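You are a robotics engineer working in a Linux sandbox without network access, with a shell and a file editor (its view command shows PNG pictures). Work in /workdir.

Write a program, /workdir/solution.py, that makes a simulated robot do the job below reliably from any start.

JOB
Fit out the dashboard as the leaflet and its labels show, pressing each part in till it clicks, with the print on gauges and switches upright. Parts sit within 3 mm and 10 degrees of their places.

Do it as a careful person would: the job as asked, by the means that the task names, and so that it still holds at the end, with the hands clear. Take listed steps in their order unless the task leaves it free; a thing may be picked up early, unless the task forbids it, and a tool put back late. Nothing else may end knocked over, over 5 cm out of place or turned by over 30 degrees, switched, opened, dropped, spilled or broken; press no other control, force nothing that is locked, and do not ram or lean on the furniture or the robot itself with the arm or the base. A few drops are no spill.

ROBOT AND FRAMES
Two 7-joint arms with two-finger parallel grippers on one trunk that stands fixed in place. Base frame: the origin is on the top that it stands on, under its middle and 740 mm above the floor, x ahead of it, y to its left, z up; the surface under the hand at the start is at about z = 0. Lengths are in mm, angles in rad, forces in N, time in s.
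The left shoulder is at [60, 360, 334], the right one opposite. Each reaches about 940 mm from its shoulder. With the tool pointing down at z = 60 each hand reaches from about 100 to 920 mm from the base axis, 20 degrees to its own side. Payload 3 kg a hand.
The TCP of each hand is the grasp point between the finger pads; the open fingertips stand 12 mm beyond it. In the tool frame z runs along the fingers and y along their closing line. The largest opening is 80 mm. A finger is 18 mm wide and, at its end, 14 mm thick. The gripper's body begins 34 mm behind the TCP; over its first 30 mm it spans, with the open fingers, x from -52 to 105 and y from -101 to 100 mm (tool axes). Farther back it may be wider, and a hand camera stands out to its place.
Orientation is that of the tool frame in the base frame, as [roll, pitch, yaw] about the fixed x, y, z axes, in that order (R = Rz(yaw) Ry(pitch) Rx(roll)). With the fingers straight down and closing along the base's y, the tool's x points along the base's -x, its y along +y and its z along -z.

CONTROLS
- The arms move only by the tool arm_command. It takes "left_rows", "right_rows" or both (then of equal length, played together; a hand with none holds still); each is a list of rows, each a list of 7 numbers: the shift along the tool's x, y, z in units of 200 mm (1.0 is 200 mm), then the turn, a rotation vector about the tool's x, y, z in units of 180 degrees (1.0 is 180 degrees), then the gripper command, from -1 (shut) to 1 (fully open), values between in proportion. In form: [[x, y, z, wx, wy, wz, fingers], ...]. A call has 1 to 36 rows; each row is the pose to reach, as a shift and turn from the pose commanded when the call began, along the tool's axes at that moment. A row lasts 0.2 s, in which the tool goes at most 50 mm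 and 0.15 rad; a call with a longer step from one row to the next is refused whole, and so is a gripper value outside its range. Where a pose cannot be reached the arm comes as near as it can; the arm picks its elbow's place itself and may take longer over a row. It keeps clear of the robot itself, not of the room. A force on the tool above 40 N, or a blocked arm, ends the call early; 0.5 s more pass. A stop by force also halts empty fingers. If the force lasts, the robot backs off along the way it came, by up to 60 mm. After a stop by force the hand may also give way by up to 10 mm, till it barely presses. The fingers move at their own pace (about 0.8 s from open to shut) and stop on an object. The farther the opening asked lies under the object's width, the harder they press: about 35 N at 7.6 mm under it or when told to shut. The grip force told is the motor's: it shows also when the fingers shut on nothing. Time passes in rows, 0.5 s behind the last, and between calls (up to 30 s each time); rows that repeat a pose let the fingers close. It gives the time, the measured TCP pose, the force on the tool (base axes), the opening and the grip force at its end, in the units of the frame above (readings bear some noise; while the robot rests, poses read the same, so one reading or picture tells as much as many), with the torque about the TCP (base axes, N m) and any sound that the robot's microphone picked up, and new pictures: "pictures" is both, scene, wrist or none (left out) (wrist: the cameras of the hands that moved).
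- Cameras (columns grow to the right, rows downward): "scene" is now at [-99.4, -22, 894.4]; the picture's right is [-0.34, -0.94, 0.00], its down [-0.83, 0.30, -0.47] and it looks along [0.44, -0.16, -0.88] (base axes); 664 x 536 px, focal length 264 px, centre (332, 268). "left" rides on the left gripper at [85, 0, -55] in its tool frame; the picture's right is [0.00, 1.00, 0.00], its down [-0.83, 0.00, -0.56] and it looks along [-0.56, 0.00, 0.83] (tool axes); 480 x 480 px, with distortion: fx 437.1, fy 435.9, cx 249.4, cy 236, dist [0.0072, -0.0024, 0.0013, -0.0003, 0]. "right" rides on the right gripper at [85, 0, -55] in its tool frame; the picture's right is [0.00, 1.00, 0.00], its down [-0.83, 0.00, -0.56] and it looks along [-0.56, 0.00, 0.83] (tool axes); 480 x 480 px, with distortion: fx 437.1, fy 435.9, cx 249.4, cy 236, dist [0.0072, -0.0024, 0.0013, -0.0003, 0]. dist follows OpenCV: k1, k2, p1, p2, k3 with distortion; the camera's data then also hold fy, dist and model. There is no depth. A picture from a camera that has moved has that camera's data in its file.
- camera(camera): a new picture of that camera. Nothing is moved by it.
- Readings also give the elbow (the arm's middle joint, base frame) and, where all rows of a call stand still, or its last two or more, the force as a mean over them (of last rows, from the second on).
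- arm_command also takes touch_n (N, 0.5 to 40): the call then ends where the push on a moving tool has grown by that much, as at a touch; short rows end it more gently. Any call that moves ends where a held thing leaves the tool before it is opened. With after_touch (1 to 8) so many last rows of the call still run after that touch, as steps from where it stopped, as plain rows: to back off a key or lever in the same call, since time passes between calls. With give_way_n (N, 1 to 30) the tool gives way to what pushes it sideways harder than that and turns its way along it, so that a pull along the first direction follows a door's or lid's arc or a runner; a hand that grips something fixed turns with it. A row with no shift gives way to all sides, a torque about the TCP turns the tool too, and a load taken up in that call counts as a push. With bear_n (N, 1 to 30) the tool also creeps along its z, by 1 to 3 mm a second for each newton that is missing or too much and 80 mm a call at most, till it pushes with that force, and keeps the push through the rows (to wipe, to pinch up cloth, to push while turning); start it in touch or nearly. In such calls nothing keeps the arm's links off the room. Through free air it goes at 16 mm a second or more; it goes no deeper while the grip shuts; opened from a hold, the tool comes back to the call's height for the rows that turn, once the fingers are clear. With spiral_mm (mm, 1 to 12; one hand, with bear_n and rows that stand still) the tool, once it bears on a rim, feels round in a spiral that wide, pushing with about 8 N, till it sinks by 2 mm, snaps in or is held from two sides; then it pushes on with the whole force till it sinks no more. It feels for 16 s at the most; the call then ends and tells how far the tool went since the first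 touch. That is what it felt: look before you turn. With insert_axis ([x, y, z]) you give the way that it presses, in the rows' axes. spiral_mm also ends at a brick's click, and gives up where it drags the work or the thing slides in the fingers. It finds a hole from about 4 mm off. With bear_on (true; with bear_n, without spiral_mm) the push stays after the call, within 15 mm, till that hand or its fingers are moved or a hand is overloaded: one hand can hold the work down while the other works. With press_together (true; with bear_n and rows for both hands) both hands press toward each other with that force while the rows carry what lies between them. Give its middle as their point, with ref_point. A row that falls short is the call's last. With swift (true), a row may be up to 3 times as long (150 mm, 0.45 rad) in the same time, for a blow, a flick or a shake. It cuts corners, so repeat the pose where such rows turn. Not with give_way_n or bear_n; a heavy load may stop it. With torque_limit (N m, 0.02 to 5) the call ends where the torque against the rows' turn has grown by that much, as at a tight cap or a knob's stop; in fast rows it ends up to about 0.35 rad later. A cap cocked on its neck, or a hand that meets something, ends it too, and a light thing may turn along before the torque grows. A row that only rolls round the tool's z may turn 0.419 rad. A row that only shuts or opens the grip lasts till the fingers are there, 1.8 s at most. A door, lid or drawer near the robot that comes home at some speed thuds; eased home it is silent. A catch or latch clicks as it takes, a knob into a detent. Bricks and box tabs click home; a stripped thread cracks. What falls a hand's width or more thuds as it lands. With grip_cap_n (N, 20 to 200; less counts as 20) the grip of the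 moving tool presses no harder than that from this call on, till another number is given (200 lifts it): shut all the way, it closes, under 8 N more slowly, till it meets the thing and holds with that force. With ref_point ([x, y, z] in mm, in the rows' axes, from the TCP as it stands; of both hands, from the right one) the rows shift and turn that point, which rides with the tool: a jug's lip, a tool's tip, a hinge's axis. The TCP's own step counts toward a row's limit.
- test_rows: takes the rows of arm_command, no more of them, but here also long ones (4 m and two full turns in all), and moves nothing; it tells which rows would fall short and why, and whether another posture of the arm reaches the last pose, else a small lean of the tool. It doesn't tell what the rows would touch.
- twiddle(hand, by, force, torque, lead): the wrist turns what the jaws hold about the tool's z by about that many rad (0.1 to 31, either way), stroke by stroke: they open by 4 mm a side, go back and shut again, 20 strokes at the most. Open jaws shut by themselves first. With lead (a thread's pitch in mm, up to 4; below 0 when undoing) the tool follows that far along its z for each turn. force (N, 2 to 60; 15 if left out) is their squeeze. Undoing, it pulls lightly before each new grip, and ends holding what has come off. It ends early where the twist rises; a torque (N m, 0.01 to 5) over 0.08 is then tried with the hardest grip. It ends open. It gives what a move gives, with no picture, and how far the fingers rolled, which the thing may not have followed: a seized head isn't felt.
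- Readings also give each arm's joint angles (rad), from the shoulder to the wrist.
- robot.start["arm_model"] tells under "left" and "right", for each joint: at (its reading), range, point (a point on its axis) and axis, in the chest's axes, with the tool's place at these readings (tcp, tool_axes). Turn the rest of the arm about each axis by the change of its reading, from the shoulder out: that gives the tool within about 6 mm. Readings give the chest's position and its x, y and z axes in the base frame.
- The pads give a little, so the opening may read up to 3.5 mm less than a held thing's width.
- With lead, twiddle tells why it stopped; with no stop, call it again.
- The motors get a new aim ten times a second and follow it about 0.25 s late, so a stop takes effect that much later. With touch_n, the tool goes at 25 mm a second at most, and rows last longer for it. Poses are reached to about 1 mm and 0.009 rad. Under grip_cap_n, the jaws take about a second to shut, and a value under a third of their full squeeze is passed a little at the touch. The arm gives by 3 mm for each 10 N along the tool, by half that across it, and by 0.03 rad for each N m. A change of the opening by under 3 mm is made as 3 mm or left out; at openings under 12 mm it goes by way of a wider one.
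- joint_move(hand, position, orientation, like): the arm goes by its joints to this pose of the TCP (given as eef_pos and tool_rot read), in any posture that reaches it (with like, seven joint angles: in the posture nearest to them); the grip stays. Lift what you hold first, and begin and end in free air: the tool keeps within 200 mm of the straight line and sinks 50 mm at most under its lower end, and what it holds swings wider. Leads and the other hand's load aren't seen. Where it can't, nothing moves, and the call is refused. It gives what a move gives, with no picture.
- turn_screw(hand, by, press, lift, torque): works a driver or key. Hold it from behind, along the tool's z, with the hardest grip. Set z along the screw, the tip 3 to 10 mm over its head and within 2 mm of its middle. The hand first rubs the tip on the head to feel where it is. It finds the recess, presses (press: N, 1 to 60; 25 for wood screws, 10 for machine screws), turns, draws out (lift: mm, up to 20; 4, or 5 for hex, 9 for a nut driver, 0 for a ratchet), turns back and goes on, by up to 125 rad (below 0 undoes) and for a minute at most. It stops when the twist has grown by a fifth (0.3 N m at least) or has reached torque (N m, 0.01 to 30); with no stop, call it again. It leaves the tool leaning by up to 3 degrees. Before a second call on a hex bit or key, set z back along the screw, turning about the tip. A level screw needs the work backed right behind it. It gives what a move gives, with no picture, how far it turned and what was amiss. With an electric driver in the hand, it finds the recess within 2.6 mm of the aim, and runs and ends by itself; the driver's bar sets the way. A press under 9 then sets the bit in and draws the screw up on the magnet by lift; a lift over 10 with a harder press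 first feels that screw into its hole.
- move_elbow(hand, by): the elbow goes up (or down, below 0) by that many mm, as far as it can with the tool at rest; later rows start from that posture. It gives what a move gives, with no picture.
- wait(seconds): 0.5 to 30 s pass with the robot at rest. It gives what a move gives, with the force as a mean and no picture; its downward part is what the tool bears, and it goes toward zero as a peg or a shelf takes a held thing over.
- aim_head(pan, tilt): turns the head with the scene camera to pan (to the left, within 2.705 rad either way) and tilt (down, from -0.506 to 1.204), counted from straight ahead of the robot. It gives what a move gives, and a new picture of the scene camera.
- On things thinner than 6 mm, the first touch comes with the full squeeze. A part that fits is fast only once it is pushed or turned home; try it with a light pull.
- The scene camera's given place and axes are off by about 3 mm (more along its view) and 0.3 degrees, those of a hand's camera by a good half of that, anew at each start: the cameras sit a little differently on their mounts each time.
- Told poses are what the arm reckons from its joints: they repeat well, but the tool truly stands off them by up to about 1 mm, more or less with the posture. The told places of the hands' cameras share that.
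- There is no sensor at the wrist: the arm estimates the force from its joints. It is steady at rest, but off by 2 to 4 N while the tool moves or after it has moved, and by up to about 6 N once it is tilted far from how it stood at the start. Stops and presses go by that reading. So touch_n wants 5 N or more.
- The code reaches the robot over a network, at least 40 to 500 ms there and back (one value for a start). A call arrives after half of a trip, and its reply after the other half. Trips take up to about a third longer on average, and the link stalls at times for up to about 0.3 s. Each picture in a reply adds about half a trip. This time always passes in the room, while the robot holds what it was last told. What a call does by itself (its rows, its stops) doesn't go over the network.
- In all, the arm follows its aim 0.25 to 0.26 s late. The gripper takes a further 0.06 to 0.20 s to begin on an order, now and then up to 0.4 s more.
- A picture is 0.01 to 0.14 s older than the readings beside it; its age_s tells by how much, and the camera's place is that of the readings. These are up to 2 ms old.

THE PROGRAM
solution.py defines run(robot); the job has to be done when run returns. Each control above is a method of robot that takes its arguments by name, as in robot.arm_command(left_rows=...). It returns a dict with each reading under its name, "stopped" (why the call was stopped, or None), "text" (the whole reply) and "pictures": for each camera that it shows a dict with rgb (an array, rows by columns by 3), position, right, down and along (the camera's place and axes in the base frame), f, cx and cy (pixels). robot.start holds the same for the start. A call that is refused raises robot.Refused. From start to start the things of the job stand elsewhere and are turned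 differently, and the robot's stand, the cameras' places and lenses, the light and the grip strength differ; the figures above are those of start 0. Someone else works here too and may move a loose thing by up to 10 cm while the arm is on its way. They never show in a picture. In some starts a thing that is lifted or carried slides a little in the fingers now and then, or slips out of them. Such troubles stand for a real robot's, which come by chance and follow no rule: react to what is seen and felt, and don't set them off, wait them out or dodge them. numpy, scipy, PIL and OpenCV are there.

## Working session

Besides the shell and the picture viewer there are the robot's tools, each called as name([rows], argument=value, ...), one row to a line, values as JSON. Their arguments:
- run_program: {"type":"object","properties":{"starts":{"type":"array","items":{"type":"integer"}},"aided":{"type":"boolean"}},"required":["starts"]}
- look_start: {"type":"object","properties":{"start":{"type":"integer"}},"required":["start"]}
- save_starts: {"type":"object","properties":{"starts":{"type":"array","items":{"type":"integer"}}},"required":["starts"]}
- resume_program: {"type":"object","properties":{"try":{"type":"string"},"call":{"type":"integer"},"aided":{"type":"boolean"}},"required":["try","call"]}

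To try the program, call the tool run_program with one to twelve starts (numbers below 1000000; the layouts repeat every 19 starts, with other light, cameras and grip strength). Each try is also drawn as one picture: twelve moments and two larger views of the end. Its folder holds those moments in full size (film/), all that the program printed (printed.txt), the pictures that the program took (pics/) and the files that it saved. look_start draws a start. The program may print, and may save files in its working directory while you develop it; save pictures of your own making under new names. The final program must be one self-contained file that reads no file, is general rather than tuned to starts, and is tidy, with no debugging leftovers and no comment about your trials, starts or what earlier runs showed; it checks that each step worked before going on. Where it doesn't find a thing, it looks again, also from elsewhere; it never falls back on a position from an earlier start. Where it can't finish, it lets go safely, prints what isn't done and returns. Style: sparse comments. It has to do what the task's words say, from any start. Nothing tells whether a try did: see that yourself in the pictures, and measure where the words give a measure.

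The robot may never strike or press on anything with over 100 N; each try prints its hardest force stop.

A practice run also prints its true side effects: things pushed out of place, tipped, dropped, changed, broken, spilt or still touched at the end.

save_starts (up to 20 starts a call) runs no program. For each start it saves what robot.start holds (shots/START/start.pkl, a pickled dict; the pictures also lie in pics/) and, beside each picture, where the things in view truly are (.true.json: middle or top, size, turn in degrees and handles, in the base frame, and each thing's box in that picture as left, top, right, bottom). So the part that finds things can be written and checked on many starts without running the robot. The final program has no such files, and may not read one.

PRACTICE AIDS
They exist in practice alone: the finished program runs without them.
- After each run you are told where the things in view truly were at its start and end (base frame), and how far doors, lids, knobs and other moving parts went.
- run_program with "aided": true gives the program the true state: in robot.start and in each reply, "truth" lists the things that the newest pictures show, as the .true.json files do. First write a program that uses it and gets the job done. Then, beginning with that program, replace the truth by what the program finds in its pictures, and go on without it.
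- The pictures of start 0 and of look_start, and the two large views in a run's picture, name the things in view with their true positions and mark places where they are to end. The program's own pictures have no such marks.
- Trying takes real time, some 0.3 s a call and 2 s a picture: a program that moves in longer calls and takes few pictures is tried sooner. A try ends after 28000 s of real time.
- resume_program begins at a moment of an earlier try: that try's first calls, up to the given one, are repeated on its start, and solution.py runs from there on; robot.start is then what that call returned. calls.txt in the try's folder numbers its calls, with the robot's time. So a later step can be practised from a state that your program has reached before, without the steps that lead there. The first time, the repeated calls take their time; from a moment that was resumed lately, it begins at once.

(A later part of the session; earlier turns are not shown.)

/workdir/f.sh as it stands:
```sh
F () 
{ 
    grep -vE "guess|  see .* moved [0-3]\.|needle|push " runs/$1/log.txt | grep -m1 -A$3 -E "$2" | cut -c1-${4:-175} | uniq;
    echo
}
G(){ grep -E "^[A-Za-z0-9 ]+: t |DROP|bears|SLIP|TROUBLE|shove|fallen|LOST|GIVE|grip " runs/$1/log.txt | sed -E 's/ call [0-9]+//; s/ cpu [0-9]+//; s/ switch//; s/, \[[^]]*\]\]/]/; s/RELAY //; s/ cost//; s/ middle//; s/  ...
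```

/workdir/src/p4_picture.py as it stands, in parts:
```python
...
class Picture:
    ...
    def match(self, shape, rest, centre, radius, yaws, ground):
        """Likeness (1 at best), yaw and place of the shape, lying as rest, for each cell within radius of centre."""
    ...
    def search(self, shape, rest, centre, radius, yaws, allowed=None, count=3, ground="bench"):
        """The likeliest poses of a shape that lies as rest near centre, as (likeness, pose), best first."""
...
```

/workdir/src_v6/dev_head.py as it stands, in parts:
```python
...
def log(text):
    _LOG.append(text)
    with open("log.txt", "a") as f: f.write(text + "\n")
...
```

run_program(starts=[100,101,102,103,105,106,109,110,111,112,113,114])

```text
start 100: the program ran to its end; ended at 790 s after 378 calls; force stops 0; side effects: none; picture: runs/043_start100/film.png
truly, at the start (base frame, mm): fuel gauge middle [158.0, 50.0, 20.0], turned -55.0 degrees; volt gauge middle [393.0, -52.0, 20.0], turned -21.0 degrees; trim gauge middle [322.0, 64.0, 20.0], turned -48.0 degrees; rocker switch middle [327.0, -152.0, 18.0], turned -54.0 degrees; blade fuse middle [625.0, -556.0, 19.0], turned -44.0 degrees; rocker switch middle [251.0, -183.0, 18.0], turned -45.0 degrees; blade fuse middle [703.0, -631.0, 19.0], turned -44.0 degrees; rocker switch middle [286.0, -61.0, 18.0], turned -72.0 degrees; blade fuse middle [573.0, -507.0, 19.0], turned -44.0 degrees; rocker switch middle [166.0, -165.0, 18.0], turned -41.0 degrees; blade fuse middle [677.0, -606.0, 19.0], turned -44.0 degrees; rocker switch middle [177.0, -33.0, 18.0], turned -26.0 degrees; blade fuse middle [599.0, -532.0, 19.0], turned -44.0 degrees; rocker switch middle [205.0, -104.0, 18.0], turned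 -58.0 degrees; blade fuse middle [651.0, -581.0, 19.0], turned -44.0 degrees; fuse cover middle [684.0, -514.0, 13.0], turned -48.0 degrees
truly, at the end (base frame, mm): fuel gauge middle [425.0, -183.0, 36.0], turned -45.0 degrees; volt gauge middle [477.0, -235.0, 36.0], turned -45.0 degrees; trim gauge middle [528.0, -286.0, 36.0], turned -46.0 degrees; rocker switch middle [359.0, -221.0, 42.0], turned -45.0 degrees; rocker switch middle [386.0, -249.0, 42.0], turned -45.0 degrees; rocker switch middle [414.0, -276.0, 42.0], turned -45.0 degrees; blade fuse middle [364.0, -326.0, 58.0], turned -46.0 degrees; rocker switch middle [441.0, -304.0, 42.0], turned -45.0 degrees; rocker switch middle [469.0, -332.0, 42.0], turned -45.0 degrees; rocker switch middle [496.0, -359.0, 42.0], turned -45.0 degrees; fuse cover middle [378.0, -340.0, 59.0], turned -45.0 degrees; power outlet middle [578.0, -334.0, 33.0], turned -63.0 degrees; outlet cap middle [578.0, -334.0, 57.0], turned -41.0 degrees; stop button middle [529.0, -392.0, 42.0], turned -55.0 degrees; panel leaflet middle [765.0, -157.0, 133.0], turned -43.0 degrees; fuse stand middle [638.0, -569.0, 8.0], turned -44.0 degrees
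real 682 s, cpu 44 s
Not done: nothing

start 101: the program ran to its end; ended at 689 s after 401 calls; force stops 1, the hardest at 40 N; side effects: none; picture: runs/043_start101/film.png
truly, at the start (base frame, mm): fuel gauge middle [129.0, 16.0, 20.0], turned -76.0 degrees; volt gauge middle [360.0, -76.0, 20.0], turned -53.0 degrees; trim gauge middle [288.0, -20.0, 20.0], turned -43.0 degrees; rocker switch middle [307.0, -148.0, 18.0], turned -21.0 degrees; blade fuse middle [575.0, -548.0, 19.0], turned -25.0 degrees; rocker switch middle [190.0, -255.0, 18.0], turned -26.0 degrees; blade fuse middle [673.0, -595.0, 19.0], turned -25.0 degrees; rocker switch middle [243.0, -197.0, 18.0], turned -59.0 degrees; blade fuse middle [510.0, -518.0, 19.0], turned -25.0 degrees; rocker switch middle [109.0, -225.0, 18.0], turned -27.0 degrees; blade fuse middle [640.0, -579.0, 19.0], turned -25.0 degrees; rocker switch middle [182.0, -144.0, 18.0], turned -66.0 degrees; blade fuse middle [542.0, -533.0, 19.0], turned -25.0 degrees; rocker switch middle [115.0, -109.0, 18.0], turned -58.0 degrees; blade fuse middle [607.0, -564.0, 19.0], turned -25.0 degrees; fuse cover middle [700.0, -520.0, 13.0], turned -48.0 degrees
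truly, at the end (base frame, mm): fuel gauge middle [425.0, -183.0, 36.0], turned -45.0 degrees; volt gauge middle [477.0, -235.0, 36.0], turned -46.0 degrees; trim gauge middle [528.0, -286.0, 36.0], turned -45.0 degrees; rocker switch middle [359.0, -221.0, 42.0], turned -45.0 degrees; rocker switch middle [386.0, -249.0, 42.0], turned -44.0 degrees; rocker switch middle [414.0, -276.0, 42.0], turned -45.0 degrees; blade fuse middle [364.0, -326.0, 58.0], turned -45.0 degrees; rocker switch middle [441.0, -304.0, 42.0], turned -45.0 degrees; rocker switch middle [469.0, -332.0, 42.0], turned -44.0 degrees; rocker switch middle [496.0, -359.0, 42.0], turned -45.0 degrees; fuse cover middle [378.0, -340.0, 59.0], turned -45.0 degrees; power outlet middle [578.0, -334.0, 33.0], turned -60.0 degrees; outlet cap middle [578.0, -334.0, 57.0], turned -44.0 degrees; stop button middle [529.0, -392.0, 42.0], turned -37.0 degrees; panel leaflet middle [627.0, -110.0, 133.0], turned -50.0 degrees; fuse stand middle [591.0, -556.0, 8.0], turned -25.0 degrees
Trying again: the fingers missed the VOLTS gauge.
real 648 s, cpu 54 s
Not done: nothing

start 102: the program ran to its end; ended at 827 s after 410 calls; force stops 0; side effects: none; picture: runs/043_start102/film.png
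truly, at the start (base frame, mm): fuel gauge middle [133.0, 31.0, 20.0], turned -26.0 degrees; volt gauge middle [331.0, -68.0, 20.0], turned -49.0 degrees; trim gauge middle [287.0, 12.0, 20.0], turned -25.0 degrees; rocker switch middle [273.0, -140.0, 18.0], turned -45.0 degrees; blade fuse middle [542.0, -575.0, 19.0], turned -24.0 degrees; rocker switch middle [175.0, -263.0, 18.0], turned -56.0 degrees; blade fuse middle [641.0, -618.0, 19.0], turned -24.0 degrees; rocker switch middle [223.0, -87.0, 18.0], turned -40.0 degrees; blade fuse middle [476.0, -546.0, 19.0], turned -24.0 degrees; rocker switch middle [235.0, -200.0, 18.0], turned -21.0 degrees; blade fuse middle [608.0, -604.0, 19.0], turned -24.0 degrees; rocker switch middle [209.0, -32.0, 18.0], turned -55.0 degrees; blade fuse middle [509.0, -561.0, 19.0], turned -24.0 degrees; rocker switch middle [150.0, -137.0, 18.0], turned -64.0 degrees; blade fuse middle [575.0, -589.0, 19.0], turned -24.0 degrees; fuse cover middle [696.0, -567.0, 13.0], turned -47.0 degrees
truly, at the end (base frame, mm): fuel gauge middle [425.0, -183.0, 36.0], turned -45.0 degrees; volt gauge middle [477.0, -235.0, 36.0], turned -45.0 degrees; trim gauge middle [528.0, -286.0, 36.0], turned -45.0 degrees; rocker switch middle [359.0, -221.0, 42.0], turned -45.0 degrees; rocker switch middle [386.0, -249.0, 42.0], turned -45.0 degrees; rocker switch middle [414.0, -276.0, 42.0], turned -45.0 degrees; rocker switch middle [441.0, -304.0, 42.0], turned -45.0 degrees; rocker switch middle [469.0, -332.0, 42.0], turned -45.0 degrees; rocker switch middle [496.0, -359.0, 42.0], turned -45.0 degrees; fuse cover middle [378.0, -340.0, 59.0], turned -45.0 degrees; power outlet middle [578.0, -334.0, 33.0], turned -40.0 degrees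; outlet cap middle [578.0, -334.0, 57.0], turned -22.0 degrees; stop button middle [529.0, -392.0, 42.0], turned -26.0 degrees; fuse stand middle [559.0, -582.0, 8.0], turned -24.0 degrees; panel leaflet middle [644.0, -45.0, 133.0], turned -53.0 degrees
The PUMP switch slipped out of the hand.
real 732 s, cpu 72 s
Not done: nothing

start 103: the program ran to its end; ended at 307 s after 199 calls; force stops 0; side effects: none; picture: runs/043_start103/film.png
truly, at the start (base frame, mm): fuel gauge middle [378.0, 55.0, 20.0], turned -16.0 degrees; volt gauge middle [466.0, -78.0, 20.0], turned -63.0 degrees; trim gauge middle [334.0, -66.0, 20.0], turned -54.0 degrees; rocker switch middle [280.0, -142.0, 18.0], turned -47.0 degrees; blade fuse middle [583.0, -620.0, 19.0], turned -29.0 degrees; rocker switch middle [242.0, -214.0, 18.0], turned -60.0 degrees; blade fuse middle [678.0, -672.0, 19.0], turned -29.0 degrees; rocker switch middle [291.0, -22.0, 18.0], turned -44.0 degrees; blade fuse middle [520.0, -585.0, 19.0], turned -29.0 degrees; rocker switch middle [116.0, -227.0, 18.0], turned -34.0 degrees; blade fuse middle [647.0, -654.0, 19.0], turned -29.0 degrees; rocker switch middle [235.0, 53.0, 18.0], turned -74.0 degrees; blade fuse middle [552.0, -602.0, 19.0], turned -29.0 degrees; rocker switch middle [149.0, -12.0, 18.0], turned -10.0 degrees; blade fuse middle [615.0, -637.0, 19.0], turned -29.0 degrees; fuse cover middle [674.0, -533.0, 13.0], turned -37.0 degrees
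truly, at the end (base frame, mm): fuel gauge middle [425.0, -183.0, 36.0], turned -44.0 degrees; volt gauge middle [477.0, -235.0, 36.0], turned -45.0 degrees; trim gauge middle [528.0, -286.0, 36.0], turned -45.0 degrees; rocker switch middle [359.0, -221.0, 42.0], turned -45.0 degrees; rocker switch middle [386.0, -249.0, 42.0], turned -45.0 degrees; rocker switch middle [413.0, -276.0, 42.0], turned -45.0 degrees; rocker switch middle [441.0, -304.0, 42.0], turned -45.0 degrees; rocker switch middle [235.0, 53.0, 18.0], turned -74.0 degrees; rocker switch middle [149.0, -12.0, 18.0], turned -10.0 degrees; fuse cover middle [674.0, -533.0, 13.0], turned -37.0 degrees; panel leaflet middle [699.0, -99.0, 133.0], turned -45.0 degrees; fuse stand middle [599.0, -628.0, 8.0], turned -29.0 degrees
Traceback (most recent call last):
  File "solution.py", line 1847, in run
    job.fit_part(part)
    ~~~~~~~~~~~~^^^^^^
  File "solution.py", line 1829, in fit_part
    return self.mend(part)
           ~~~~~~~~~^^^^^^
  File "solution.py", line 1776, in mend
    raise Trouble(f"a part near the {part.name} has come loose")
<run_path>.Trouble: a part near the HORN switch has come loose
Stopped: Trouble('a part near the HORN switch has come loose')
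real 325 s, cpu 29 s
Not done: DECK switch, PUMP switch, 5 A fuse, 3 A fuse, 10 A fuse, 15 A fuse, 20 A fuse, 30 A fuse, fuse cover, power outlet, stop button, outlet cap

start 105: the program ran to its end; ended at 674 s after 404 calls; force stops 2, the hardest at 40 N; side effects: none; picture: runs/043_start105/film.png
truly, at the start (base frame, mm): fuel gauge middle [109.0, 1.0, 20.0], turned -31.0 degrees; volt gauge middle [369.0, -44.0, 20.0], turned -39.0 degrees; trim gauge middle [260.0, 21.0, 20.0], turned -74.0 degrees; rocker switch middle [312.0, -148.0, 18.0], turned -63.0 degrees; blade fuse middle [569.0, -580.0, 19.0], turned -66.0 degrees; rocker switch middle [217.0, -242.0, 18.0], turned -15.0 degrees; blade fuse middle [613.0, -678.0, 19.0], turned -66.0 degrees; rocker switch middle [278.0, -79.0, 18.0], turned -30.0 degrees; blade fuse middle [539.0, -514.0, 19.0], turned -66.0 degrees; rocker switch middle [113.0, -175.0, 18.0], turned -25.0 degrees; blade fuse middle [598.0, -646.0, 19.0], turned -66.0 degrees; rocker switch middle [179.0, -41.0, 18.0], turned -41.0 degrees; blade fuse middle [554.0, -547.0, 19.0], turned -66.0 degrees; rocker switch middle [79.0, -124.0, 18.0], turned -59.0 degrees; blade fuse middle [584.0, -613.0, 19.0], turned -66.0 degrees; fuse cover middle [693.0, -564.0, 13.0], turned -38.0 degrees
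truly, at the end (base frame, mm): fuel gauge middle [425.0, -183.0, 36.0], turned -46.0 degrees; volt gauge middle [477.0, -235.0, 36.0], turned -45.0 degrees; trim gauge middle [528.0, -286.0, 36.0], turned -45.0 degrees; rocker switch middle [359.0, -221.0, 42.0], turned -44.0 degrees; rocker switch middle [386.0, -249.0, 42.0], turned -45.0 degrees; rocker switch middle [414.0, -276.0, 42.0], turned -45.0 degrees; rocker switch middle [441.0, -304.0, 42.0], turned -45.0 degrees; rocker switch middle [469.0, -332.0, 42.0], turned -45.0 degrees; rocker switch middle [496.0, -359.0, 42.0], turned -45.0 degrees; fuse cover middle [378.0, -340.0, 59.0], turned -45.0 degrees; power outlet middle [578.0, -334.0, 33.0], turned -16.0 degrees; outlet cap middle [578.0, -334.0, 57.0], turned -55.0 degrees; stop button middle [529.0, -392.0, 42.0], turned -61.0 degrees; panel leaflet middle [655.0, -86.0, 133.0], turned -47.0 degrees; fuse stand middle [577.0, -596.0, 8.0], turned -66.0 degrees
The fuse cover slipped out of the hand.
real 634 s, cpu 59 s
Not done: nothing

start 106: the program ran to its end; ended at 674 s after 395 calls; force stops 0; side effects: none; picture: runs/043_start106/film.png
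truly, at the start (base frame, mm): fuel gauge middle [349.0, 67.0, 20.0], turned -81.0 degrees; volt gauge middle [426.0, -34.0, 20.0], turned -19.0 degrees; trim gauge middle [344.0, -78.0, 20.0], turned -55.0 degrees; rocker switch middle [267.0, -137.0, 18.0], turned -41.0 degrees; blade fuse middle [457.0, -564.0, 19.0], turned -7.0 degrees; rocker switch middle [229.0, -324.0, 18.0], turned -75.0 degrees; blade fuse middle [564.0, -577.0, 19.0], turned -7.0 degrees; rocker switch middle [230.0, -193.0, 18.0], turned -29.0 degrees; blade fuse middle [386.0, -555.0, 19.0], turned -7.0 degrees; rocker switch middle [210.0, -119.0, 18.0], turned -57.0 degrees; blade fuse middle [529.0, -573.0, 19.0], turned -7.0 degrees; rocker switch middle [227.0, 34.0, 18.0], turned -79.0 degrees; blade fuse middle [421.0, -560.0, 19.0], turned -7.0 degrees; rocker switch middle [90.0, -145.0, 18.0], turned -58.0 degrees; blade fuse middle [493.0, -568.0, 19.0], turned -7.0 degrees; fuse cover middle [678.0, -572.0, 13.0], turned -54.0 degrees
truly, at the end (base frame, mm): fuel gauge middle [425.0, -183.0, 36.0], turned -45.0 degrees; volt gauge middle [477.0, -235.0, 36.0], turned -44.0 degrees; trim gauge middle [528.0, -286.0, 36.0], turned -46.0 degrees; rocker switch middle [359.0, -221.0, 42.0], turned -45.0 degrees; rocker switch middle [386.0, -249.0, 42.0], turned -45.0 degrees; rocker switch middle [414.0, -276.0, 42.0], turned -45.0 degrees; rocker switch middle [441.0, -304.0, 42.0], turned -45.0 degrees; rocker switch middle [469.0, -332.0, 42.0], turned -45.0 degrees; rocker switch middle [496.0, -359.0, 42.0], turned -45.0 degrees; fuse cover middle [378.0, -340.0, 59.0], turned -45.0 degrees; power outlet middle [578.0, -334.0, 33.0], turned -39.0 degrees; outlet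 cap middle [578.0, -334.0, 57.0], turned -9.0 degrees; stop button middle [529.0, -392.0, 42.0], turned -20.0 degrees; fuse stand middle [475.0, -566.0, 8.0], turned -7.0 degrees; panel leaflet middle [677.0, -27.0, 133.0], turned -46.0 degrees
Trying again: the fuses cannot be told apart.
real 622 s, cpu 50 s
Not done: nothing

start 109: the program ran to its end; ended at 2888 s after 914 calls; force stops 32, the hardest at 40 N; side effects: none; picture: runs/043_start109/film.png
truly, at the start (base frame, mm): fuel gauge middle [203.0, 88.0, 20.0], turned -14.0 degrees; volt gauge middle [434.0, -16.0, 20.0], turned -37.0 degrees; trim gauge middle [368.0, 51.0, 20.0], turned -16.0 degrees; rocker switch middle [341.0, -107.0, 18.0], turned -43.0 degrees; blade fuse middle [633.0, -589.0, 19.0], turned -34.0 degrees; rocker switch middle [239.0, -201.0, 18.0], turned -74.0 degrees; blade fuse middle [723.0, -649.0, 19.0], turned -34.0 degrees; rocker switch middle [260.0, -45.0, 18.0], turned -65.0 degrees; blade fuse middle [573.0, -548.0, 19.0], turned -34.0 degrees; rocker switch middle [199.0, -281.0, 18.0], turned -15.0 degrees; blade fuse middle [693.0, -629.0, 19.0], turned -34.0 degrees; rocker switch middle [215.0, -125.0, 18.0], turned -31.0 degrees; blade fuse middle [603.0, -568.0, 19.0], turned -34.0 degrees; rocker switch middle [74.0, -179.0, 18.0], turned -7.0 degrees; blade fuse middle [663.0, -609.0, 19.0], turned -34.0 degrees; fuse cover middle [689.0, -505.0, 13.0], turned -45.0 degrees
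truly, at the end (base frame, mm): fuel gauge middle [425.0, -183.0, 36.0], turned -46.0 degrees; volt gauge middle [477.0, -235.0, 36.0], turned -43.0 degrees; trim gauge middle [528.0, -286.0, 36.0], turned -38.0 degrees; rocker switch middle [359.0, -221.0, 42.0], turned -45.0 degrees; blade fuse middle [310.0, -271.0, 58.0], turned -46.0 degrees; rocker switch middle [386.0, -249.0, 42.0], turned -45.0 degrees; blade fuse middle [337.0, -299.0, 58.0], turned -45.0 degrees; rocker switch middle [414.0, -276.0, 42.0], turned -45.0 degrees; rocker switch middle [441.0, -304.0, 42.0], turned -45.0 degrees; blade fuse middle [391.0, -353.0, 58.0], turned -45.0 degrees; rocker switch middle [469.0, -332.0, 42.0], turned -45.0 degrees; rocker switch middle [496.0, -359.0, 42.0], turned -45.0 degrees; blade fuse middle [448.0, -409.0, 58.0], turned -45.0 degrees; fuse cover middle [378.0, -340.0, 59.0], turned -45.0 degrees; power outlet middle [578.0, -334.0, 33.0], turned -25.0 degrees; outlet cap middle [578.0, -334.0, 57.0], turned -7.0 degrees
Trying again: the TRIM gauge did not click.
Trying again: no room for the left arm.
The HORN switch slipped out of the hand.
real 2824 s, cpu 1195 s
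Not done: TRIM gauge

start 110: the program ran to its end; ended at 1047 s after 503 calls; force stops 2, the hardest at 40 N; side effects: none; picture: runs/043_start110/film.png
truly, at the start (base frame, mm): fuel gauge middle [158.0, 44.0, 20.0], turned -55.0 degrees; volt gauge middle [339.0, -52.0, 20.0], turned -56.0 degrees; trim gauge middle [305.0, 63.0, 20.0], turned -48.0 degrees; rocker switch middle [302.0, -161.0, 18.0], turned -43.0 degrees; blade fuse middle [575.0, -575.0, 19.0], turned -72.0 degrees; rocker switch middle [193.0, -291.0, 18.0], turned -22.0 degrees; blade fuse middle [609.0, -678.0, 19.0], turned -72.0 degrees; rocker switch middle [247.0, -79.0, 18.0], turned -33.0 degrees; rocker switch middle [197.0, -204.0, 18.0], turned -65.0 degrees; blade fuse middle [597.0, -644.0, 19.0], turned -72.0 degrees; rocker switch middle [228.0, -10.0, 18.0], turned -81.0 degrees; rocker switch middle [111.0, -223.0, 18.0], turned -56.0 degrees; blade fuse middle [586.0, -609.0, 19.0], turned -72.0 degrees; fuse cover middle [661.0, -498.0, 13.0], turned -51.0 degrees; power outlet middle [693.0, -387.0, 22.0], turned -29.0 degrees; outlet cap middle [721.0, -442.0, 9.0], turned -61.0 degrees
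truly, at the end (base frame, mm): fuel gauge middle [425.0, -183.0, 36.0], turned -45.0 degrees; volt gauge middle [477.0, -235.0, 36.0], turned -45.0 degrees; trim gauge middle [528.0, -286.0, 36.0], turned -45.0 degrees; rocker switch middle [359.0, -221.0, 42.0], turned -45.0 degrees; rocker switch middle [386.0, -249.0, 42.0], turned -45.0 degrees; rocker switch middle [414.0, -276.0, 42.0], turned -45.0 degrees; rocker switch middle [441.0, -304.0, 42.0], turned -45.0 degrees; rocker switch middle [469.0, -332.0, 42.0], turned -46.0 degrees; rocker switch middle [496.0, -359.0, 42.0], turned -45.0 degrees; fuse cover middle [378.0, -340.0, 59.0], turned -45.0 degrees; power outlet middle [578.0, -334.0, 33.0], turned -28.0 degrees; outlet cap middle [578.0, -334.0, 57.0], turned -50.0 degrees; stop button middle [529.0, -392.0, 42.0], turned -15.0 degrees; panel leaflet middle [635.0, -75.0, 133.0], turned -55.0 degrees; fuse stand middle [580.0, -592.0, 8.0], turned -72.0 degrees
The NAV switch slipped out of the hand.
Trying again: the fingers missed the ANCHOR switch.
real 1005 s, cpu 192 s
Not done: nothing

start 111: the program ran to its end; ended at 641 s after 404 calls; force stops 0; side effects: none; picture: runs/043_start111/film.png
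truly, at the start (base frame, mm): fuel gauge middle [120.0, 24.0, 20.0], turned -81.0 degrees; volt gauge middle [327.0, -69.0, 20.0], turned -35.0 degrees; trim gauge middle [283.0, 16.0, 20.0], turned -46.0 degrees; rocker switch middle [280.0, -135.0, 18.0], turned -63.0 degrees; blade fuse middle [630.0, -546.0, 19.0], turned -45.0 degrees; rocker switch middle [224.0, -284.0, 18.0], turned -73.0 degrees; blade fuse middle [706.0, -623.0, 19.0], turned -45.0 degrees; rocker switch middle [227.0, -199.0, 18.0], turned -45.0 degrees; blade fuse middle [580.0, -495.0, 19.0], turned -45.0 degrees; rocker switch middle [102.0, -221.0, 18.0], turned -81.0 degrees; blade fuse middle [681.0, -597.0, 19.0], turned -45.0 degrees; rocker switch middle [183.0, -113.0, 18.0], turned -51.0 degrees; blade fuse middle [605.0, -520.0, 19.0], turned -45.0 degrees; rocker switch middle [69.0, -147.0, 18.0], turned -13.0 degrees; blade fuse middle [656.0, -572.0, 19.0], turned -45.0 degrees; fuse cover middle [702.0, -522.0, 13.0], turned -39.0 degrees
truly, at the end (base frame, mm): fuel gauge middle [425.0, -183.0, 36.0], turned -45.0 degrees; volt gauge middle [477.0, -235.0, 36.0], turned -45.0 degrees; trim gauge middle [528.0, -286.0, 36.0], turned -48.0 degrees; rocker switch middle [359.0, -221.0, 42.0], turned -45.0 degrees; blade fuse middle [310.0, -271.0, 58.0], turned -45.0 degrees; rocker switch middle [386.0, -249.0, 42.0], turned -45.0 degrees; blade fuse middle [336.0, -298.0, 58.0], turned -45.0 degrees; rocker switch middle [414.0, -276.0, 42.0], turned -45.0 degrees; rocker switch middle [441.0, -304.0, 42.0], turned -45.0 degrees; blade fuse middle [392.0, -354.0, 58.0], turned -45.0 degrees; rocker switch middle [469.0, -332.0, 42.0], turned -45.0 degrees;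 rocker switch middle [496.0, -359.0, 42.0], turned -45.0 degrees; blade fuse middle [448.0, -409.0, 58.0], turned -45.0 degrees; fuse cover middle [378.0, -340.0, 59.0], turned -45.0 degrees; power outlet middle [578.0, -334.0, 33.0], turned -51.0 degrees; outlet cap middle [578.0, -334.0, 57.0], turned -28.0 degrees
Trying again: the left arm does not reach the HORN switch.
real 612 s, cpu 56 s
Not done: nothing

start 112: the program ran to its end; ended at 901 s after 466 calls; force stops 0; side effects: none; picture: runs/043_start112/film.png
truly, at the start (base frame, mm): fuel gauge middle [109.0, -19.0, 20.0], turned -63.0 degrees; volt gauge middle [382.0, -55.0, 20.0], turned -44.0 degrees; trim gauge middle [360.0, 44.0, 20.0], turned -75.0 degrees; rocker switch middle [342.0, -120.0, 18.0], turned -28.0 degrees; blade fuse middle [452.0, -589.0, 19.0], turned -39.0 degrees; rocker switch middle [222.0, -216.0, 18.0], turned -71.0 degrees; blade fuse middle [536.0, -657.0, 19.0], turned -39.0 degrees; rocker switch middle [295.0, -169.0, 18.0], turned -76.0 degrees; rocker switch middle [196.0, -164.0, 18.0], turned -34.0 degrees; blade fuse middle [508.0, -634.0, 19.0], turned -39.0 degrees; rocker switch middle [228.0, 7.0, 18.0], turned -14.0 degrees; blade fuse middle [424.0, -567.0, 19.0], turned -39.0 degrees; rocker switch middle [59.0, -163.0, 18.0], turned -25.0 degrees; blade fuse middle [480.0, -612.0, 19.0], turned -39.0 degrees; fuse cover middle [622.0, -582.0, 13.0], turned -72.0 degrees; power outlet middle [634.0, -432.0, 22.0], turned -12.0 degrees
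truly, at the end (base frame, mm): fuel gauge middle [425.0, -183.0, 36.0], turned -48.0 degrees; volt gauge middle [477.0, -235.0, 36.0], turned -45.0 degrees; trim gauge middle [528.0, -286.0, 36.0], turned -45.0 degrees; rocker switch middle [359.0, -221.0, 42.0], turned -45.0 degrees; rocker switch middle [386.0, -249.0, 42.0], turned -45.0 degrees; rocker switch middle [414.0, -276.0, 42.0], turned -45.0 degrees; rocker switch middle [441.0, -304.0, 42.0], turned -45.0 degrees; rocker switch middle [469.0, -332.0, 42.0], turned -45.0 degrees; rocker switch middle [496.0, -359.0, 42.0], turned -45.0 degrees; fuse cover middle [378.0, -340.0, 59.0], turned -45.0 degrees; power outlet middle [578.0, -334.0, 33.0], turned -12.0 degrees; outlet cap middle [578.0, -334.0, 57.0], turned -20.0 degrees; stop button middle [529.0, -392.0, 42.0], turned -20.0 degrees; panel leaflet middle [680.0, -77.0, 133.0], turned -46.0 degrees; fuse stand middle [466.0, -600.0, 8.0], turned -39.0 degrees
Trying again: the fingers missed the ANCHOR switch.
The DECK switch slipped out of the hand.
real 866 s, cpu 103 s
Not done: nothing

start 113: the program ran to its end; ended at 716 s after 393 calls; force stops 0; side effects: none; picture: runs/043_start113/film.png
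truly, at the start (base frame, mm): fuel gauge middle [184.0, 60.0, 20.0], turned -28.0 degrees; volt gauge middle [357.0, -59.0, 20.0], turned -63.0 degrees; trim gauge middle [302.0, 62.0, 20.0], turned -40.0 degrees; rocker switch middle [294.0, -163.0, 18.0], turned -44.0 degrees; blade fuse middle [613.0, -586.0, 19.0], turned -74.0 degrees; rocker switch middle [201.0, -321.0, 18.0], turned -38.0 degrees; blade fuse middle [642.0, -690.0, 19.0], turned -74.0 degrees; rocker switch middle [200.0, -231.0, 18.0], turned -34.0 degrees; blade fuse middle [594.0, -517.0, 19.0], turned -74.0 degrees; rocker switch middle [151.0, -143.0, 18.0], turned -42.0 degrees; blade fuse middle [632.0, -655.0, 19.0], turned -74.0 degrees; rocker switch middle [267.0, -12.0, 18.0], turned -65.0 degrees; blade fuse middle [603.0, -551.0, 19.0], turned -74.0 degrees; rocker switch middle [229.0, -140.0, 18.0], turned -65.0 degrees; blade fuse middle [623.0, -621.0, 19.0], turned -74.0 degrees; fuse cover middle [671.0, -492.0, 13.0], turned -49.0 degrees
truly, at the end (base frame, mm): fuel gauge middle [425.0, -183.0, 36.0], turned -45.0 degrees; volt gauge middle [477.0, -235.0, 36.0], turned -45.0 degrees; trim gauge middle [528.0, -286.0, 36.0], turned -44.0 degrees; rocker switch middle [359.0, -221.0, 42.0], turned -45.0 degrees; blade fuse middle [308.0, -270.0, 59.0], turned -45.0 degrees; rocker switch middle [386.0, -249.0, 42.0], turned -45.0 degrees; blade fuse middle [336.0, -298.0, 58.0], turned -45.0 degrees; rocker switch middle [414.0, -276.0, 42.0], turned -45.0 degrees; rocker switch middle [441.0, -304.0, 42.0], turned -45.0 degrees; blade fuse middle [391.0, -353.0, 58.0], turned -45.0 degrees; rocker switch middle [469.0, -332.0, 42.0], turned -45.0 degrees;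 blade fuse middle [420.0, -381.0, 58.0], turned -45.0 degrees; rocker switch middle [496.0, -359.0, 42.0], turned -45.0 degrees; blade fuse middle [447.0, -408.0, 58.0], turned -45.0 degrees; fuse cover middle [378.0, -340.0, 59.0], turned -45.0 degrees; power outlet middle [578.0, -334.0, 33.0], turned -47.0 degrees
real 678 s, cpu 45 s
Not done: nothing

start 114: the program ran to its end; ended at 877 s after 420 calls; force stops 1, the hardest at 40 N; side effects: none; picture: runs/043_start114/film.png
truly, at the start (base frame, mm): fuel gauge middle [213.0, 57.0, 20.0], turned -62.0 degrees; volt gauge middle [365.0, -52.0, 20.0], turned -32.0 degrees; trim gauge middle [263.0, -12.0, 20.0], turned -48.0 degrees; rocker switch middle [310.0, -129.0, 18.0], turned -73.0 degrees; blade fuse middle [506.0, -614.0, 19.0], turned -12.0 degrees; rocker switch middle [245.0, -168.0, 18.0], turned -16.0 degrees; blade fuse middle [612.0, -636.0, 19.0], turned -12.0 degrees; rocker switch middle [236.0, -99.0, 18.0], turned -39.0 degrees; blade fuse middle [436.0, -599.0, 19.0], turned -12.0 degrees; rocker switch middle [155.0, -176.0, 18.0], turned -22.0 degrees; blade fuse middle [577.0, -629.0, 19.0], turned -12.0 degrees; rocker switch middle [166.0, -28.0, 18.0], turned -20.0 degrees; blade fuse middle [471.0, -607.0, 19.0], turned -12.0 degrees; rocker switch middle [71.0, -131.0, 18.0], turned -20.0 degrees; blade fuse middle [541.0, -621.0, 19.0], turned -12.0 degrees; fuse cover middle [638.0, -516.0, 13.0], turned -40.0 degrees
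truly, at the end (base frame, mm): fuel gauge middle [425.0, -183.0, 36.0], turned -45.0 degrees; volt gauge middle [477.0, -235.0, 36.0], turned -45.0 degrees; trim gauge middle [528.0, -286.0, 36.0], turned -46.0 degrees; rocker switch middle [359.0, -221.0, 42.0], turned -45.0 degrees; rocker switch middle [386.0, -249.0, 42.0], turned -45.0 degrees; rocker switch middle [414.0, -276.0, 42.0], turned -45.0 degrees; rocker switch middle [441.0, -304.0, 42.0], turned -45.0 degrees; rocker switch middle [469.0, -332.0, 42.0], turned -45.0 degrees; rocker switch middle [496.0, -359.0, 42.0], turned -45.0 degrees; fuse cover middle [378.0, -340.0, 59.0], turned -45.0 degrees; power outlet middle [578.0, -334.0, 33.0], turned -47.0 degrees; outlet cap middle [578.0, -334.0, 57.0], turned -74.0 degrees; stop button middle [529.0, -392.0, 42.0], turned -50.0 degrees; panel leaflet middle [678.0, -106.0, 133.0], turned -49.0 degrees; fuse stand middle [524.0, -618.0, 8.0], turned -11.0 degrees
Trying again: the fuses cannot be told apart.
The stop button slipped out of the hand.
The outlet cap slipped out of the hand.
real 755 s, cpu 61 s
Not done: nothing
```

```bash
cd /workdir; . ./f.sh; F 043_start103 "^BILGE" 60 200
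```

```text
BILGE switch: t 200 call 122 left cost 1.6 width 42/58 lean -0
  grip 41.0 of 42.0 off [-0.1 -0.4 -0.1] 
  hand 0.76 [-0.7  0.3  1.3] [-0.2 -0.2  0.1] slid 0.80 [-1.3  0.3  1.9] [-0.2 -0.1  0.2] width 41.0
  hole 0.85 [0.2 0.8 0.2] aim [-0.2 -0.   3.1] in 20.4 of 22.0 clicks 0
HORN switch: t 228 call 139 left cost 5.9 width 22/38 lean -12
HORN switch: t 232 call 141 left cost 4.2 width 22/38 lean -24
  grip 21.4 of 22.3 off [0.2 0.3 0.4] 
  hand 0.71 [-0.4 -0.2  0.6] [-0.  -0.2  0. ] slid 0.71 [-0.7 -0.3  0.9] [ 0.1 -0.2  0.2] width 21.4
  hole 0.80 [ 0.4  1.3 -0.2] aim [ 0.6 -0.   3. ] in 18.1 of 19.0 clicks 0
    ! arm_command heard: pop
  press HORN switch 20 {}: top [ 1.  -0.7  0.3] clicks True
  press HORN switch 20 {}: top [-0.3 -1.1 -0.3] clicks False
  press HORN switch 30 {}: top [-0.2 -1.2 -0.3] clicks False
  press BILGE switch 20 {}: top [ 0.1  0.3 -0.3] clicks False
  press BILGE switch 30 {}: top [ 0.1  0.3 -0.3] clicks False
  press VOLTS gauge 20 {}: top [-0.5  0.6  1. ] clicks False
  press VOLTS gauge 30 {}: top [-0.4  0.6  1. ] clicks False
  press ANCHOR switch 20 {}: top [ 0.2  0.1 -0.9] clicks False
  press ANCHOR switch 30 {}: top [ 0.3 -0.  -1. ] clicks False
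```

```bash
cd /workdir; . ./f.sh; grep -vE "guess|  see .* moved [0-3]\." runs/043_start109/log.txt | grep -m1 -A45 "^TRIM" | cut -c1-200 | uniq
```

```text
TRIM gauge: t 117 call 55 right cost 3.3 width 58/74 lean -0
TRIM gauge: t 120 call 57 right cost 3.1 width 58/74 lean -0
  grip 57.4 of 58.0 off [ 0.4 -0.2 -0.4] 
  hand 0.83 [-0.2 -0.8 -0.1] [ 0.  -0.2 -0. ] slid 0.84 [-0.3 -0.8 -0.1] [ 0.  -0.4 -0. ] width 57.4
  needle -0.2
  hole 0.69 [-0.1 -1.   0.1] aim [-0.1  0.1  3.2] in 2.6 of 24.0 clicks 0
  press TRIM gauge 20 {}: top [-0.3 -0.6 13.5] clicks False
  press TRIM gauge 30 {}: top [ 0.5 -0.3  1.4] clicks False
  press TRIM gauge 30 {'spiral_mm': 2}: top [-2.1  0.   1.5] clicks False
TROUBLE the TRIM gauge did not click (call 80)
  see TRIM gauge merit 1.36 at [ 528.7 -286.2   14.1  -56.5] 
TRIM gauge: t 178 call 82 RELAY right cost -3.0 width 0/7 lean -0 shift 2 DRAG
  shove 0.0 off [-0.  -0.2  0.3] by [42. 42.]
  bears [ 0.7 -0.3 -1.4] None
    ! arm_command stopped in row 10 (right hand): the force on the tool passed its limit at 40 N (the readings are from after the stop); the commanded pose is now the measured one
  shoved [-16.7 -17.1  -1.7] stopped in row 10 (right hand): the force on the tool passed its limit at 40 N (the readings are from after the stop); the commanded pose is now the measured one
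  see TRIM gauge merit 1.34 at [ 528.7 -284.    14.2  -36.4] 
TRIM gauge: t 225 call 92 RELAY right cost -3.1 width 0/7 lean -0 shift 2 DRAG
  shove 0.0 off [0.2 0.3 0.1] by [42. 42.]
  bears [ 0.4  0.4 -1.7] None
  shoved [  0.8   0.3 -10.2] None
  see TRIM gauge merit 1.33 at [ 486.1 -231.7   84.8  138.7] down [-0.2  0.3  0.9] 
TRIM gauge: t 275 call 102 RELAY left cost -2.8 width 0/7 lean -0 shift 18 DRAG
  shove 0.0 off [-0.3 -0.1 -0.1] by [42. 42.]
  bears [-0.2 -0.1 -4.4] None
  shoved [ -0.6   0.3 -23.8] None
  see TRIM gauge merit 1.33 at [ 528.9 -285.9   15.9  -36.9] 
TRIM gauge: t 332 call 117 RELAY right cost -2.5 width 0/7 lean -0 DRAG
  shove 0.0 off [ 0.6  0.5 -0.5] by [42. 42.]
  bears [ 0.5  0.5 -3.5] None
    ! arm_command stopped in row 3 (right hand): the force on the tool passed its limit at 40 N (the readings are from after the stop); the commanded pose is now the measured one
  shoved [-38.7 -39.6  -3.5] stopped in row 3 (right hand): the force on the tool passed its limit at 40 N (the readings are from after the stop); the commanded pose is now the measured one
  see TRIM gauge merit 1.39 at [ 530.9 -286.3   16.4  -37.1] 
TRIM gauge: t 380 call 127 RELAY right cost -2.7 width 0/7 lean -0 shift 2 DRAG
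  shove 0.0 off [ 0.5 -0.  -0.7] by [42. 42.]
  bears [ 0.3 -0.1 -4.9] None
    ! arm_command stopped in row 3 (right hand): the force on the tool passed its limit at 40 N (the readings are from after the stop); the commanded pose is now the measured one
  shoved [-39.8 -40.1  -4.8] stopped in row 3 (right hand): the force on the tool passed its limit at 40 N (the readings are from after the stop); the commanded pose is now the measured one
  see TRIM gauge merit 1.39 at [ 530.9 -286.    16.3  -36.6] 
TRIM gauge: t 425 call 137 RELAY right cost -2.8 width 0/7 lean -0 shift 1 DRAG
  shove 0.0 off [-0.1  0.1  0.2] by [42. 42.]
  bears [-0.4  0.  -4.7] None
    ! arm_command stopped in row 7 (right hand): the force on the tool passed its limit at 40 N (the readings are from after the stop); the commanded pose is now the measured one
  shoved [-27.4 -27.3  -4.5] stopped in row 7 (right hand): the force on the tool passed its limit at 40 N (the readings are from after the stop); the commanded pose is now the measured one
  see TRIM gauge merit 1.33 at [ 528.2 -283.7   13.3  -37.3] 
TRIM gauge: t 472 call 147 RELAY right cost -3.3 width 0/7 lean -0 shift 3 DRAG
```

```bash
cd /workdir; python - <<'E'
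import glob,re,collections
rows=collections.defaultdict(list)
for f in sorted(glob.glob('runs/03[2-9]_*/log.txt')+glob.glob('runs/04*/log.txt')):
    L=open(f).read().splitlines(); name=None
    for i,l in enumerate(L):
        m=re.match(r'^([A-Za-z0-9 ]+): t ',l)
        if m: name=m.group(1).split()[-1]
        m=re.search(r'in (-?[\d.]+) of ([\d.]+) clicks (\d)',l)
        if m:
            nxt=[x.strip()[:70] for x in L[i+1:i+5] if re.match(r'\s+(spiral|push|press|!)',x)]
            rows[name].append((float(m.group(1)),float(m.group(2)),int(m.group(3)),f.split('/')[1],nxt))
for k,v in rows.items():
    early=[x for x in v if x[0]<x[1]-4 and not x[2]]
    print(k,len(v),'early',len(early), 'rooms',collections.Counter(x[1] for x in v).most_common(5))
    if k not in('fuse',):
        for x in sorted(early)[:14]: print('   ',x[0],x[1],x[3],' | '.join(re.sub(r'press [A-Za-z ]+','P',s) for s in x[4])[:170])
E
```

```text
gauge 141 early 41 rooms [(24.0, 108), (25.5, 20), (22.5, 12), (27.0, 1)]
    0.7 24.0 036_start107 spiral 24.5 off [-1.6 -1. ] clicks 0 | P20 {}: top [ 0.2 -0.3  1.3] clicks True
    0.9 24.0 040_start97 ! arm_command stopped in row 3 (right hand): the force on the tool pas | spiral 23.4 off [-1.3 -1.1] clicks 0 | P20 {}: top [ 0.4 -0.   1.2] clicks True
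    1.2 24.0 032_start74 spiral 24.1 off [-1.4 -1.6] clicks 0 | P20 {}: top [ 0.7 -0.2  2.2] clicks False | P30 {}: top [ 0.3 -0.5  1.3] clicks True
    1.4 22.5 032_start88 spiral 23.3 off [-2.2 -0.2] clicks 0 | P20 {}: top [0.4 0.1 2.5] clicks False | P30 {}: top [0.1 0.5 1.4] clicks True
    1.4 24.0 043_start102 spiral 25.1 off [-1.4 -0.7] clicks 0 | P20 {}: top [-0.6 -0.1  0.7] clicks True
    1.4 24.0 043_start103 spiral 25.0 off [-0.7  0. ] clicks 0 | P20 {}: top [ 1.1 -0.4  1.4] clicks False | P30 {}: top [ 0.5 -0.1  0.4] clicks True
    1.4 24.0 043_start110 ! arm_command stopped in row 3 (right hand): the force on the tool pas | spiral 24.8 off [-1.9  0.4] clicks 0 | P20 {}: top [-0.6  0.2  0.9] clicks True
    1.4 25.5 040_start108 spiral 26.2 off [-1.1 -0.7] clicks 0 | P20 {}: top [0.1 0.2 1.8] clicks False | ! arm_command stopped in row 2 (right hand): the force on the tool pas | P30 {}: top [0.2 
    1.5 25.5 043_start112 spiral 24.7 off [-1.   0.3] clicks 0 | P20 {}: top [0.3 0.2 1.7] clicks True
    1.6 24.0 040_start87 spiral 25.1 off [-1.3  0.2] clicks 0 | P20 {}: top [0.7 0.5 1.8] clicks False | P30 {}: top [0.2 0.2 0.9] clicks True
    1.6 24.0 043_start109 ! arm_command stopped in row 3 (right hand): the force on the tool pas | spiral 24.8 off [ 0.3 -0.3] clicks 0 | P20 {}: top [ 0.1 -0.4  0.6] clicks True
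    1.7 24.0 036_start76 spiral 24.8 off [-1.6  0.5] clicks 0 | P20 {}: top [ 0.6 -0.3  1.8] clicks False | P30 {}: top [0.2 0.1 0.7] clicks True
    1.7 24.0 040_start93 spiral 24.7 off [-1.1 -0.5] clicks 0 | P20 {}: top [ 0.2 -1.8  2.6] clicks False | P30 {}: top [ 0.1 -1.2  1.6] clicks True
    1.9 24.0 036_start83 ! arm_command stopped in row 3 (right hand): the force on the tool pas | spiral 25.7 off [-1.6 -0.4] clicks 0 | P20 {}: top [ 1.  -0.3  1.3] clicks False | P30 {}: top [ 
switch 349 early 82 rooms [(22.0, 268), (16.0, 32), (17.5, 24), (19.0, 14), (14.5, 4)]
    -2.2 22.0 037_start123 spiral 4.8 off [-0.6  7.7] clicks 0 | spiral 6.1 off [-0.3  6.5] clicks 0
    -1.7 22.0 043_start101 spiral 18.5 off [ 1.4 -1.1] clicks 0 | push 15 19.0 off [ 1.9 -1.5] clicks 0 | push 26 20.8 off [ 1.3 -0.9] clicks 1
    -1.3 22.0 032_start74 spiral 19.3 off [0.6 1.5] clicks 0 | push 15 19.8 off [0.8 1.5] clicks 0 | push 26 20.7 off [0.2 1.1] clicks 1
    -1.1 22.0 032_start78 spiral 18.6 off [ 1.2 -1.1] clicks 0 | push 15 19.1 off [ 1.8 -1.4] clicks 0 | push 26 20.8 off [ 1.4 -0.9] clicks 1
    -0.9 17.5 037_start142 spiral 8.2 off [-0.6  9.7] clicks 0 | spiral 6.1 off [-0.6  6.4] clicks 0
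    -0.8 17.5 043_start110 spiral 0.4 off [-0.3 -1.9] clicks 0 | spiral 19.5 off [0.5 0.2] clicks 0
    -0.6 16.0 040_start93 spiral 16.9 off [ 0.5 -0.3] clicks 1
    -0.5 17.5 043_start110 spiral -1.0 off [-1.8 -0.4] clicks 0 | spiral 0.4 off [-0.3 -1.9] clicks 0
    -0.5 22.0 032_start78 spiral 20.2 off [1.2 0.6] clicks 0 | push 15 20.5 off [1.6 0.2] clicks 0 | push 26 21.2 off [1.4 0.3] clicks 1
    -0.1 19.0 036_start80 spiral 19.1 off [0.5 0.1] clicks 0 | P20 {}: top [ 0.8 -0.3 -0.2] clicks True
    0.2 22.0 040_start92 spiral 20.8 off [ 1.5 -0.4] clicks 0 | push 15 21.0 off [ 1.9 -0.5] clicks 0 | push 26 21.8 off [ 1.4 -0.3] clicks 1
    0.3 22.0 042_start90 spiral 19.4 off [ 1.  -0.6] clicks 0 | push 15 21.0 off [ 1.8 -0.7] clicks 1
    0.7 19.0 043_start110 spiral 19.5 off [0.5 0.2] clicks 0 | P20 {}: top [ 0.6 -0.5  0.1] clicks True
    0.7 22.0 036_start82 spiral 19.6 off [-0.6  0.4] clicks 0 | push 15 20.2 off [ 0.4 -0.1] clicks 0 | push 26 21.1 off [0.1 0.2] clicks 1
fuse 290 early 289 rooms [(6.3, 290)]
cover 46 early 12 rooms [(9.0, 46)]
    -3.9 9.0 040_start94 spiral 6.9 off [ 0.  -0.7] clicks 1
    -1.9 9.0 036_start81 spiral 6.0 off [ 1.1 -0.1] clicks 0 | push 15 7.4 off [1.1 0.1] clicks 1
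    -1.7 9.0 036_start142 spiral 6.3 off [ 1.  -0.6] clicks 0 | push 15 7.2 off [ 0.4 -0. ] clicks 1
    -1.5 9.0 043_start114 spiral 6.4 off [ 0.7 -0.7] clicks 0 | push 15 7.3 off [ 0.5 -0.2] clicks 1
    -1.4 9.0 036_start84 spiral 7.5 off [0.2 0.1] clicks 1
    -1.2 9.0 036_start83 spiral 6.7 off [ 1.3 -0.4] clicks 0 | push 15 7.4 off [ 1.7 -0.1] clicks 0 | push 26 7.9 off [ 1.1 -0. ] clicks 1
    -1.1 9.0 032_start85 spiral 7.3 off [ 0.2 -0.3] clicks 1
    -0.7 9.0 032_start73 spiral 7.0 off [0.4 0.2] clicks 0 | push 15 8.2 off [0.5 0.1] clicks 1
    -0.6 9.0 043_start106 spiral 7.6 off [0.  0.3] clicks 1
    -0.4 9.0 040_start86 spiral 7.8 off [ 0.4 -0.6] clicks 1
    -0.3 9.0 043_start113 spiral 6.7 off [ 0.7 -0.5] clicks 1
    4.7 9.0 040_start99 push 15 6.2 off [-0.  0.] clicks 1
outlet 46 early 5 rooms [(29.0, 36), (30.5, 4), (27.5, 4), (35.0, 1), (33.5, 1)]
    3.3 29.0 032_start77 P20 {}: top [0.3 1.  1.1] clicks True
    5.8 30.5 032_start74 P20 {}: top [0.3 0.3 1.9] clicks True
    6.5 29.0 043_start102 P20 {}: top [0.1 0.9 0.5] clicks True
    6.7 29.0 040_start92 P20 {}: top [ 0.9 -0.   1.4] clicks False | P30 {}: top [0.7 0.1 0.7] clicks True
    6.9 29.0 043_start111 P20 {}: top [0.3 0.6 1.2] clicks False | P30 {}: top [0.  0.6 0.2] clicks True
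button 46 early 38 rooms [(21.5, 39), (23.0, 6), (20.0, 1)]
    -0.2 21.5 043_start110 spiral 22.1 off [-0.2 -0.4] clicks 0 | P20 {}: top [-0.   0.2  0.6] clicks True
    -0.1 21.5 036_start84 spiral 22.1 off [-1.7 -0. ] clicks 0 | ! arm_command stopped in row 3 (right hand): the force on the tool pas | P20 {}: top [-0.  -0.4  1. ] clicks True
    0.3 21.5 043_start102 spiral 22.9 off [-1.   0.5] clicks 0 | P20 {}: top [0.8 0.2 0.6] clicks True
    0.4 21.5 043_start114 spiral 22.6 off [-1.5  1.1] clicks 0 | ! arm_command stopped in row 3 (right hand): the force on the tool pas | P20 {}: top [0.2 0.1 0.6] clicks True
    0.8 21.5 032_start72 spiral 23.5 off [-2.2  1. ] clicks 0 | P20 {}: top [0.2 0.2 0.5] clicks True
    0.8 21.5 036_start91 spiral 22.8 off [-1.6  0.8] clicks 0 | P20 {}: top [ 0.2 -0.1  0.6] clicks True
    0.8 21.5 040_start97 spiral 22.3 off [-1.  -0.1] clicks 0 | P20 {}: top [ 0.  -0.2  1.1] clicks True
    0.9 21.5 032_start74 spiral 21.7 off [-1.6 -0.6] clicks 0 | P20 {}: top [0.7 0.1 1.2] clicks True
    0.9 21.5 036_start76 ! arm_command stopped in row 3 (right hand): the force on the tool pas | spiral 21.3 off [0.3 0.6] clicks 0 | P20 {}: top [ 0.5 -0.1  2.1] clicks True
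    0.9 21.5 043_start106 spiral 22.3 off [-1.4 -0.3] clicks 0 | P20 {}: top [ 0.7 -0.   1.2] clicks True
    0.9 21.5 043_start113 spiral 22.5 off [-1.9  1.4] clicks 0 | P20 {}: top [0.8 0.5 0.6] clicks True
    1.0 21.5 032_start85 ! arm_command stopped in row 3 (right hand): the force on the tool pas | spiral 21.4 off [-1.1  0.4] clicks 0 | P20 {}: top [0.3 0.2 1. ] clicks True
    1.0 21.5 040_start96 spiral 22.7 off [-0.9 -0.5] clicks 0 | P20 {}: top [0.3 0.4 1. ] clicks True
    1.1 21.5 040_start90 spiral 22.3 off [-1.2  0.2] clicks 0 | P20 {}: top [0.4 0.4 1. ] clicks True
cap 46 early 9 rooms [(7.0, 46)]
    -1.1 7.0 040_start99 spiral 4.5 off [ 0.6 -1. ] clicks 1
    -0.1 7.0 032_start70 spiral 5.2 off [ 0.3 -0.9] clicks 1
    0.1 7.0 036_start80 spiral 4.0 off [-0.2 -0.8] clicks 0 | push 15 5.5 off [ 0.5 -0.5] clicks 1
    0.4 7.0 040_start96 spiral 6.0 off [-0.8 -1. ] clicks 1
    0.4 7.0 043_start101 spiral 5.5 off [ 0.2 -0.4] clicks 1
    0.7 7.0 032_start73 spiral 6.0 off [-0.7  0.1] clicks 1
    1.3 7.0 032_start74 spiral 7.1 off [-1.9  0.2] clicks 1
    1.5 7.0 036_start82 spiral 6.7 off [-0.5  0.9] clicks 1
    1.8 7.0 043_start112 spiral 7.0 off [-1.1  0.5] clicks 1
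```

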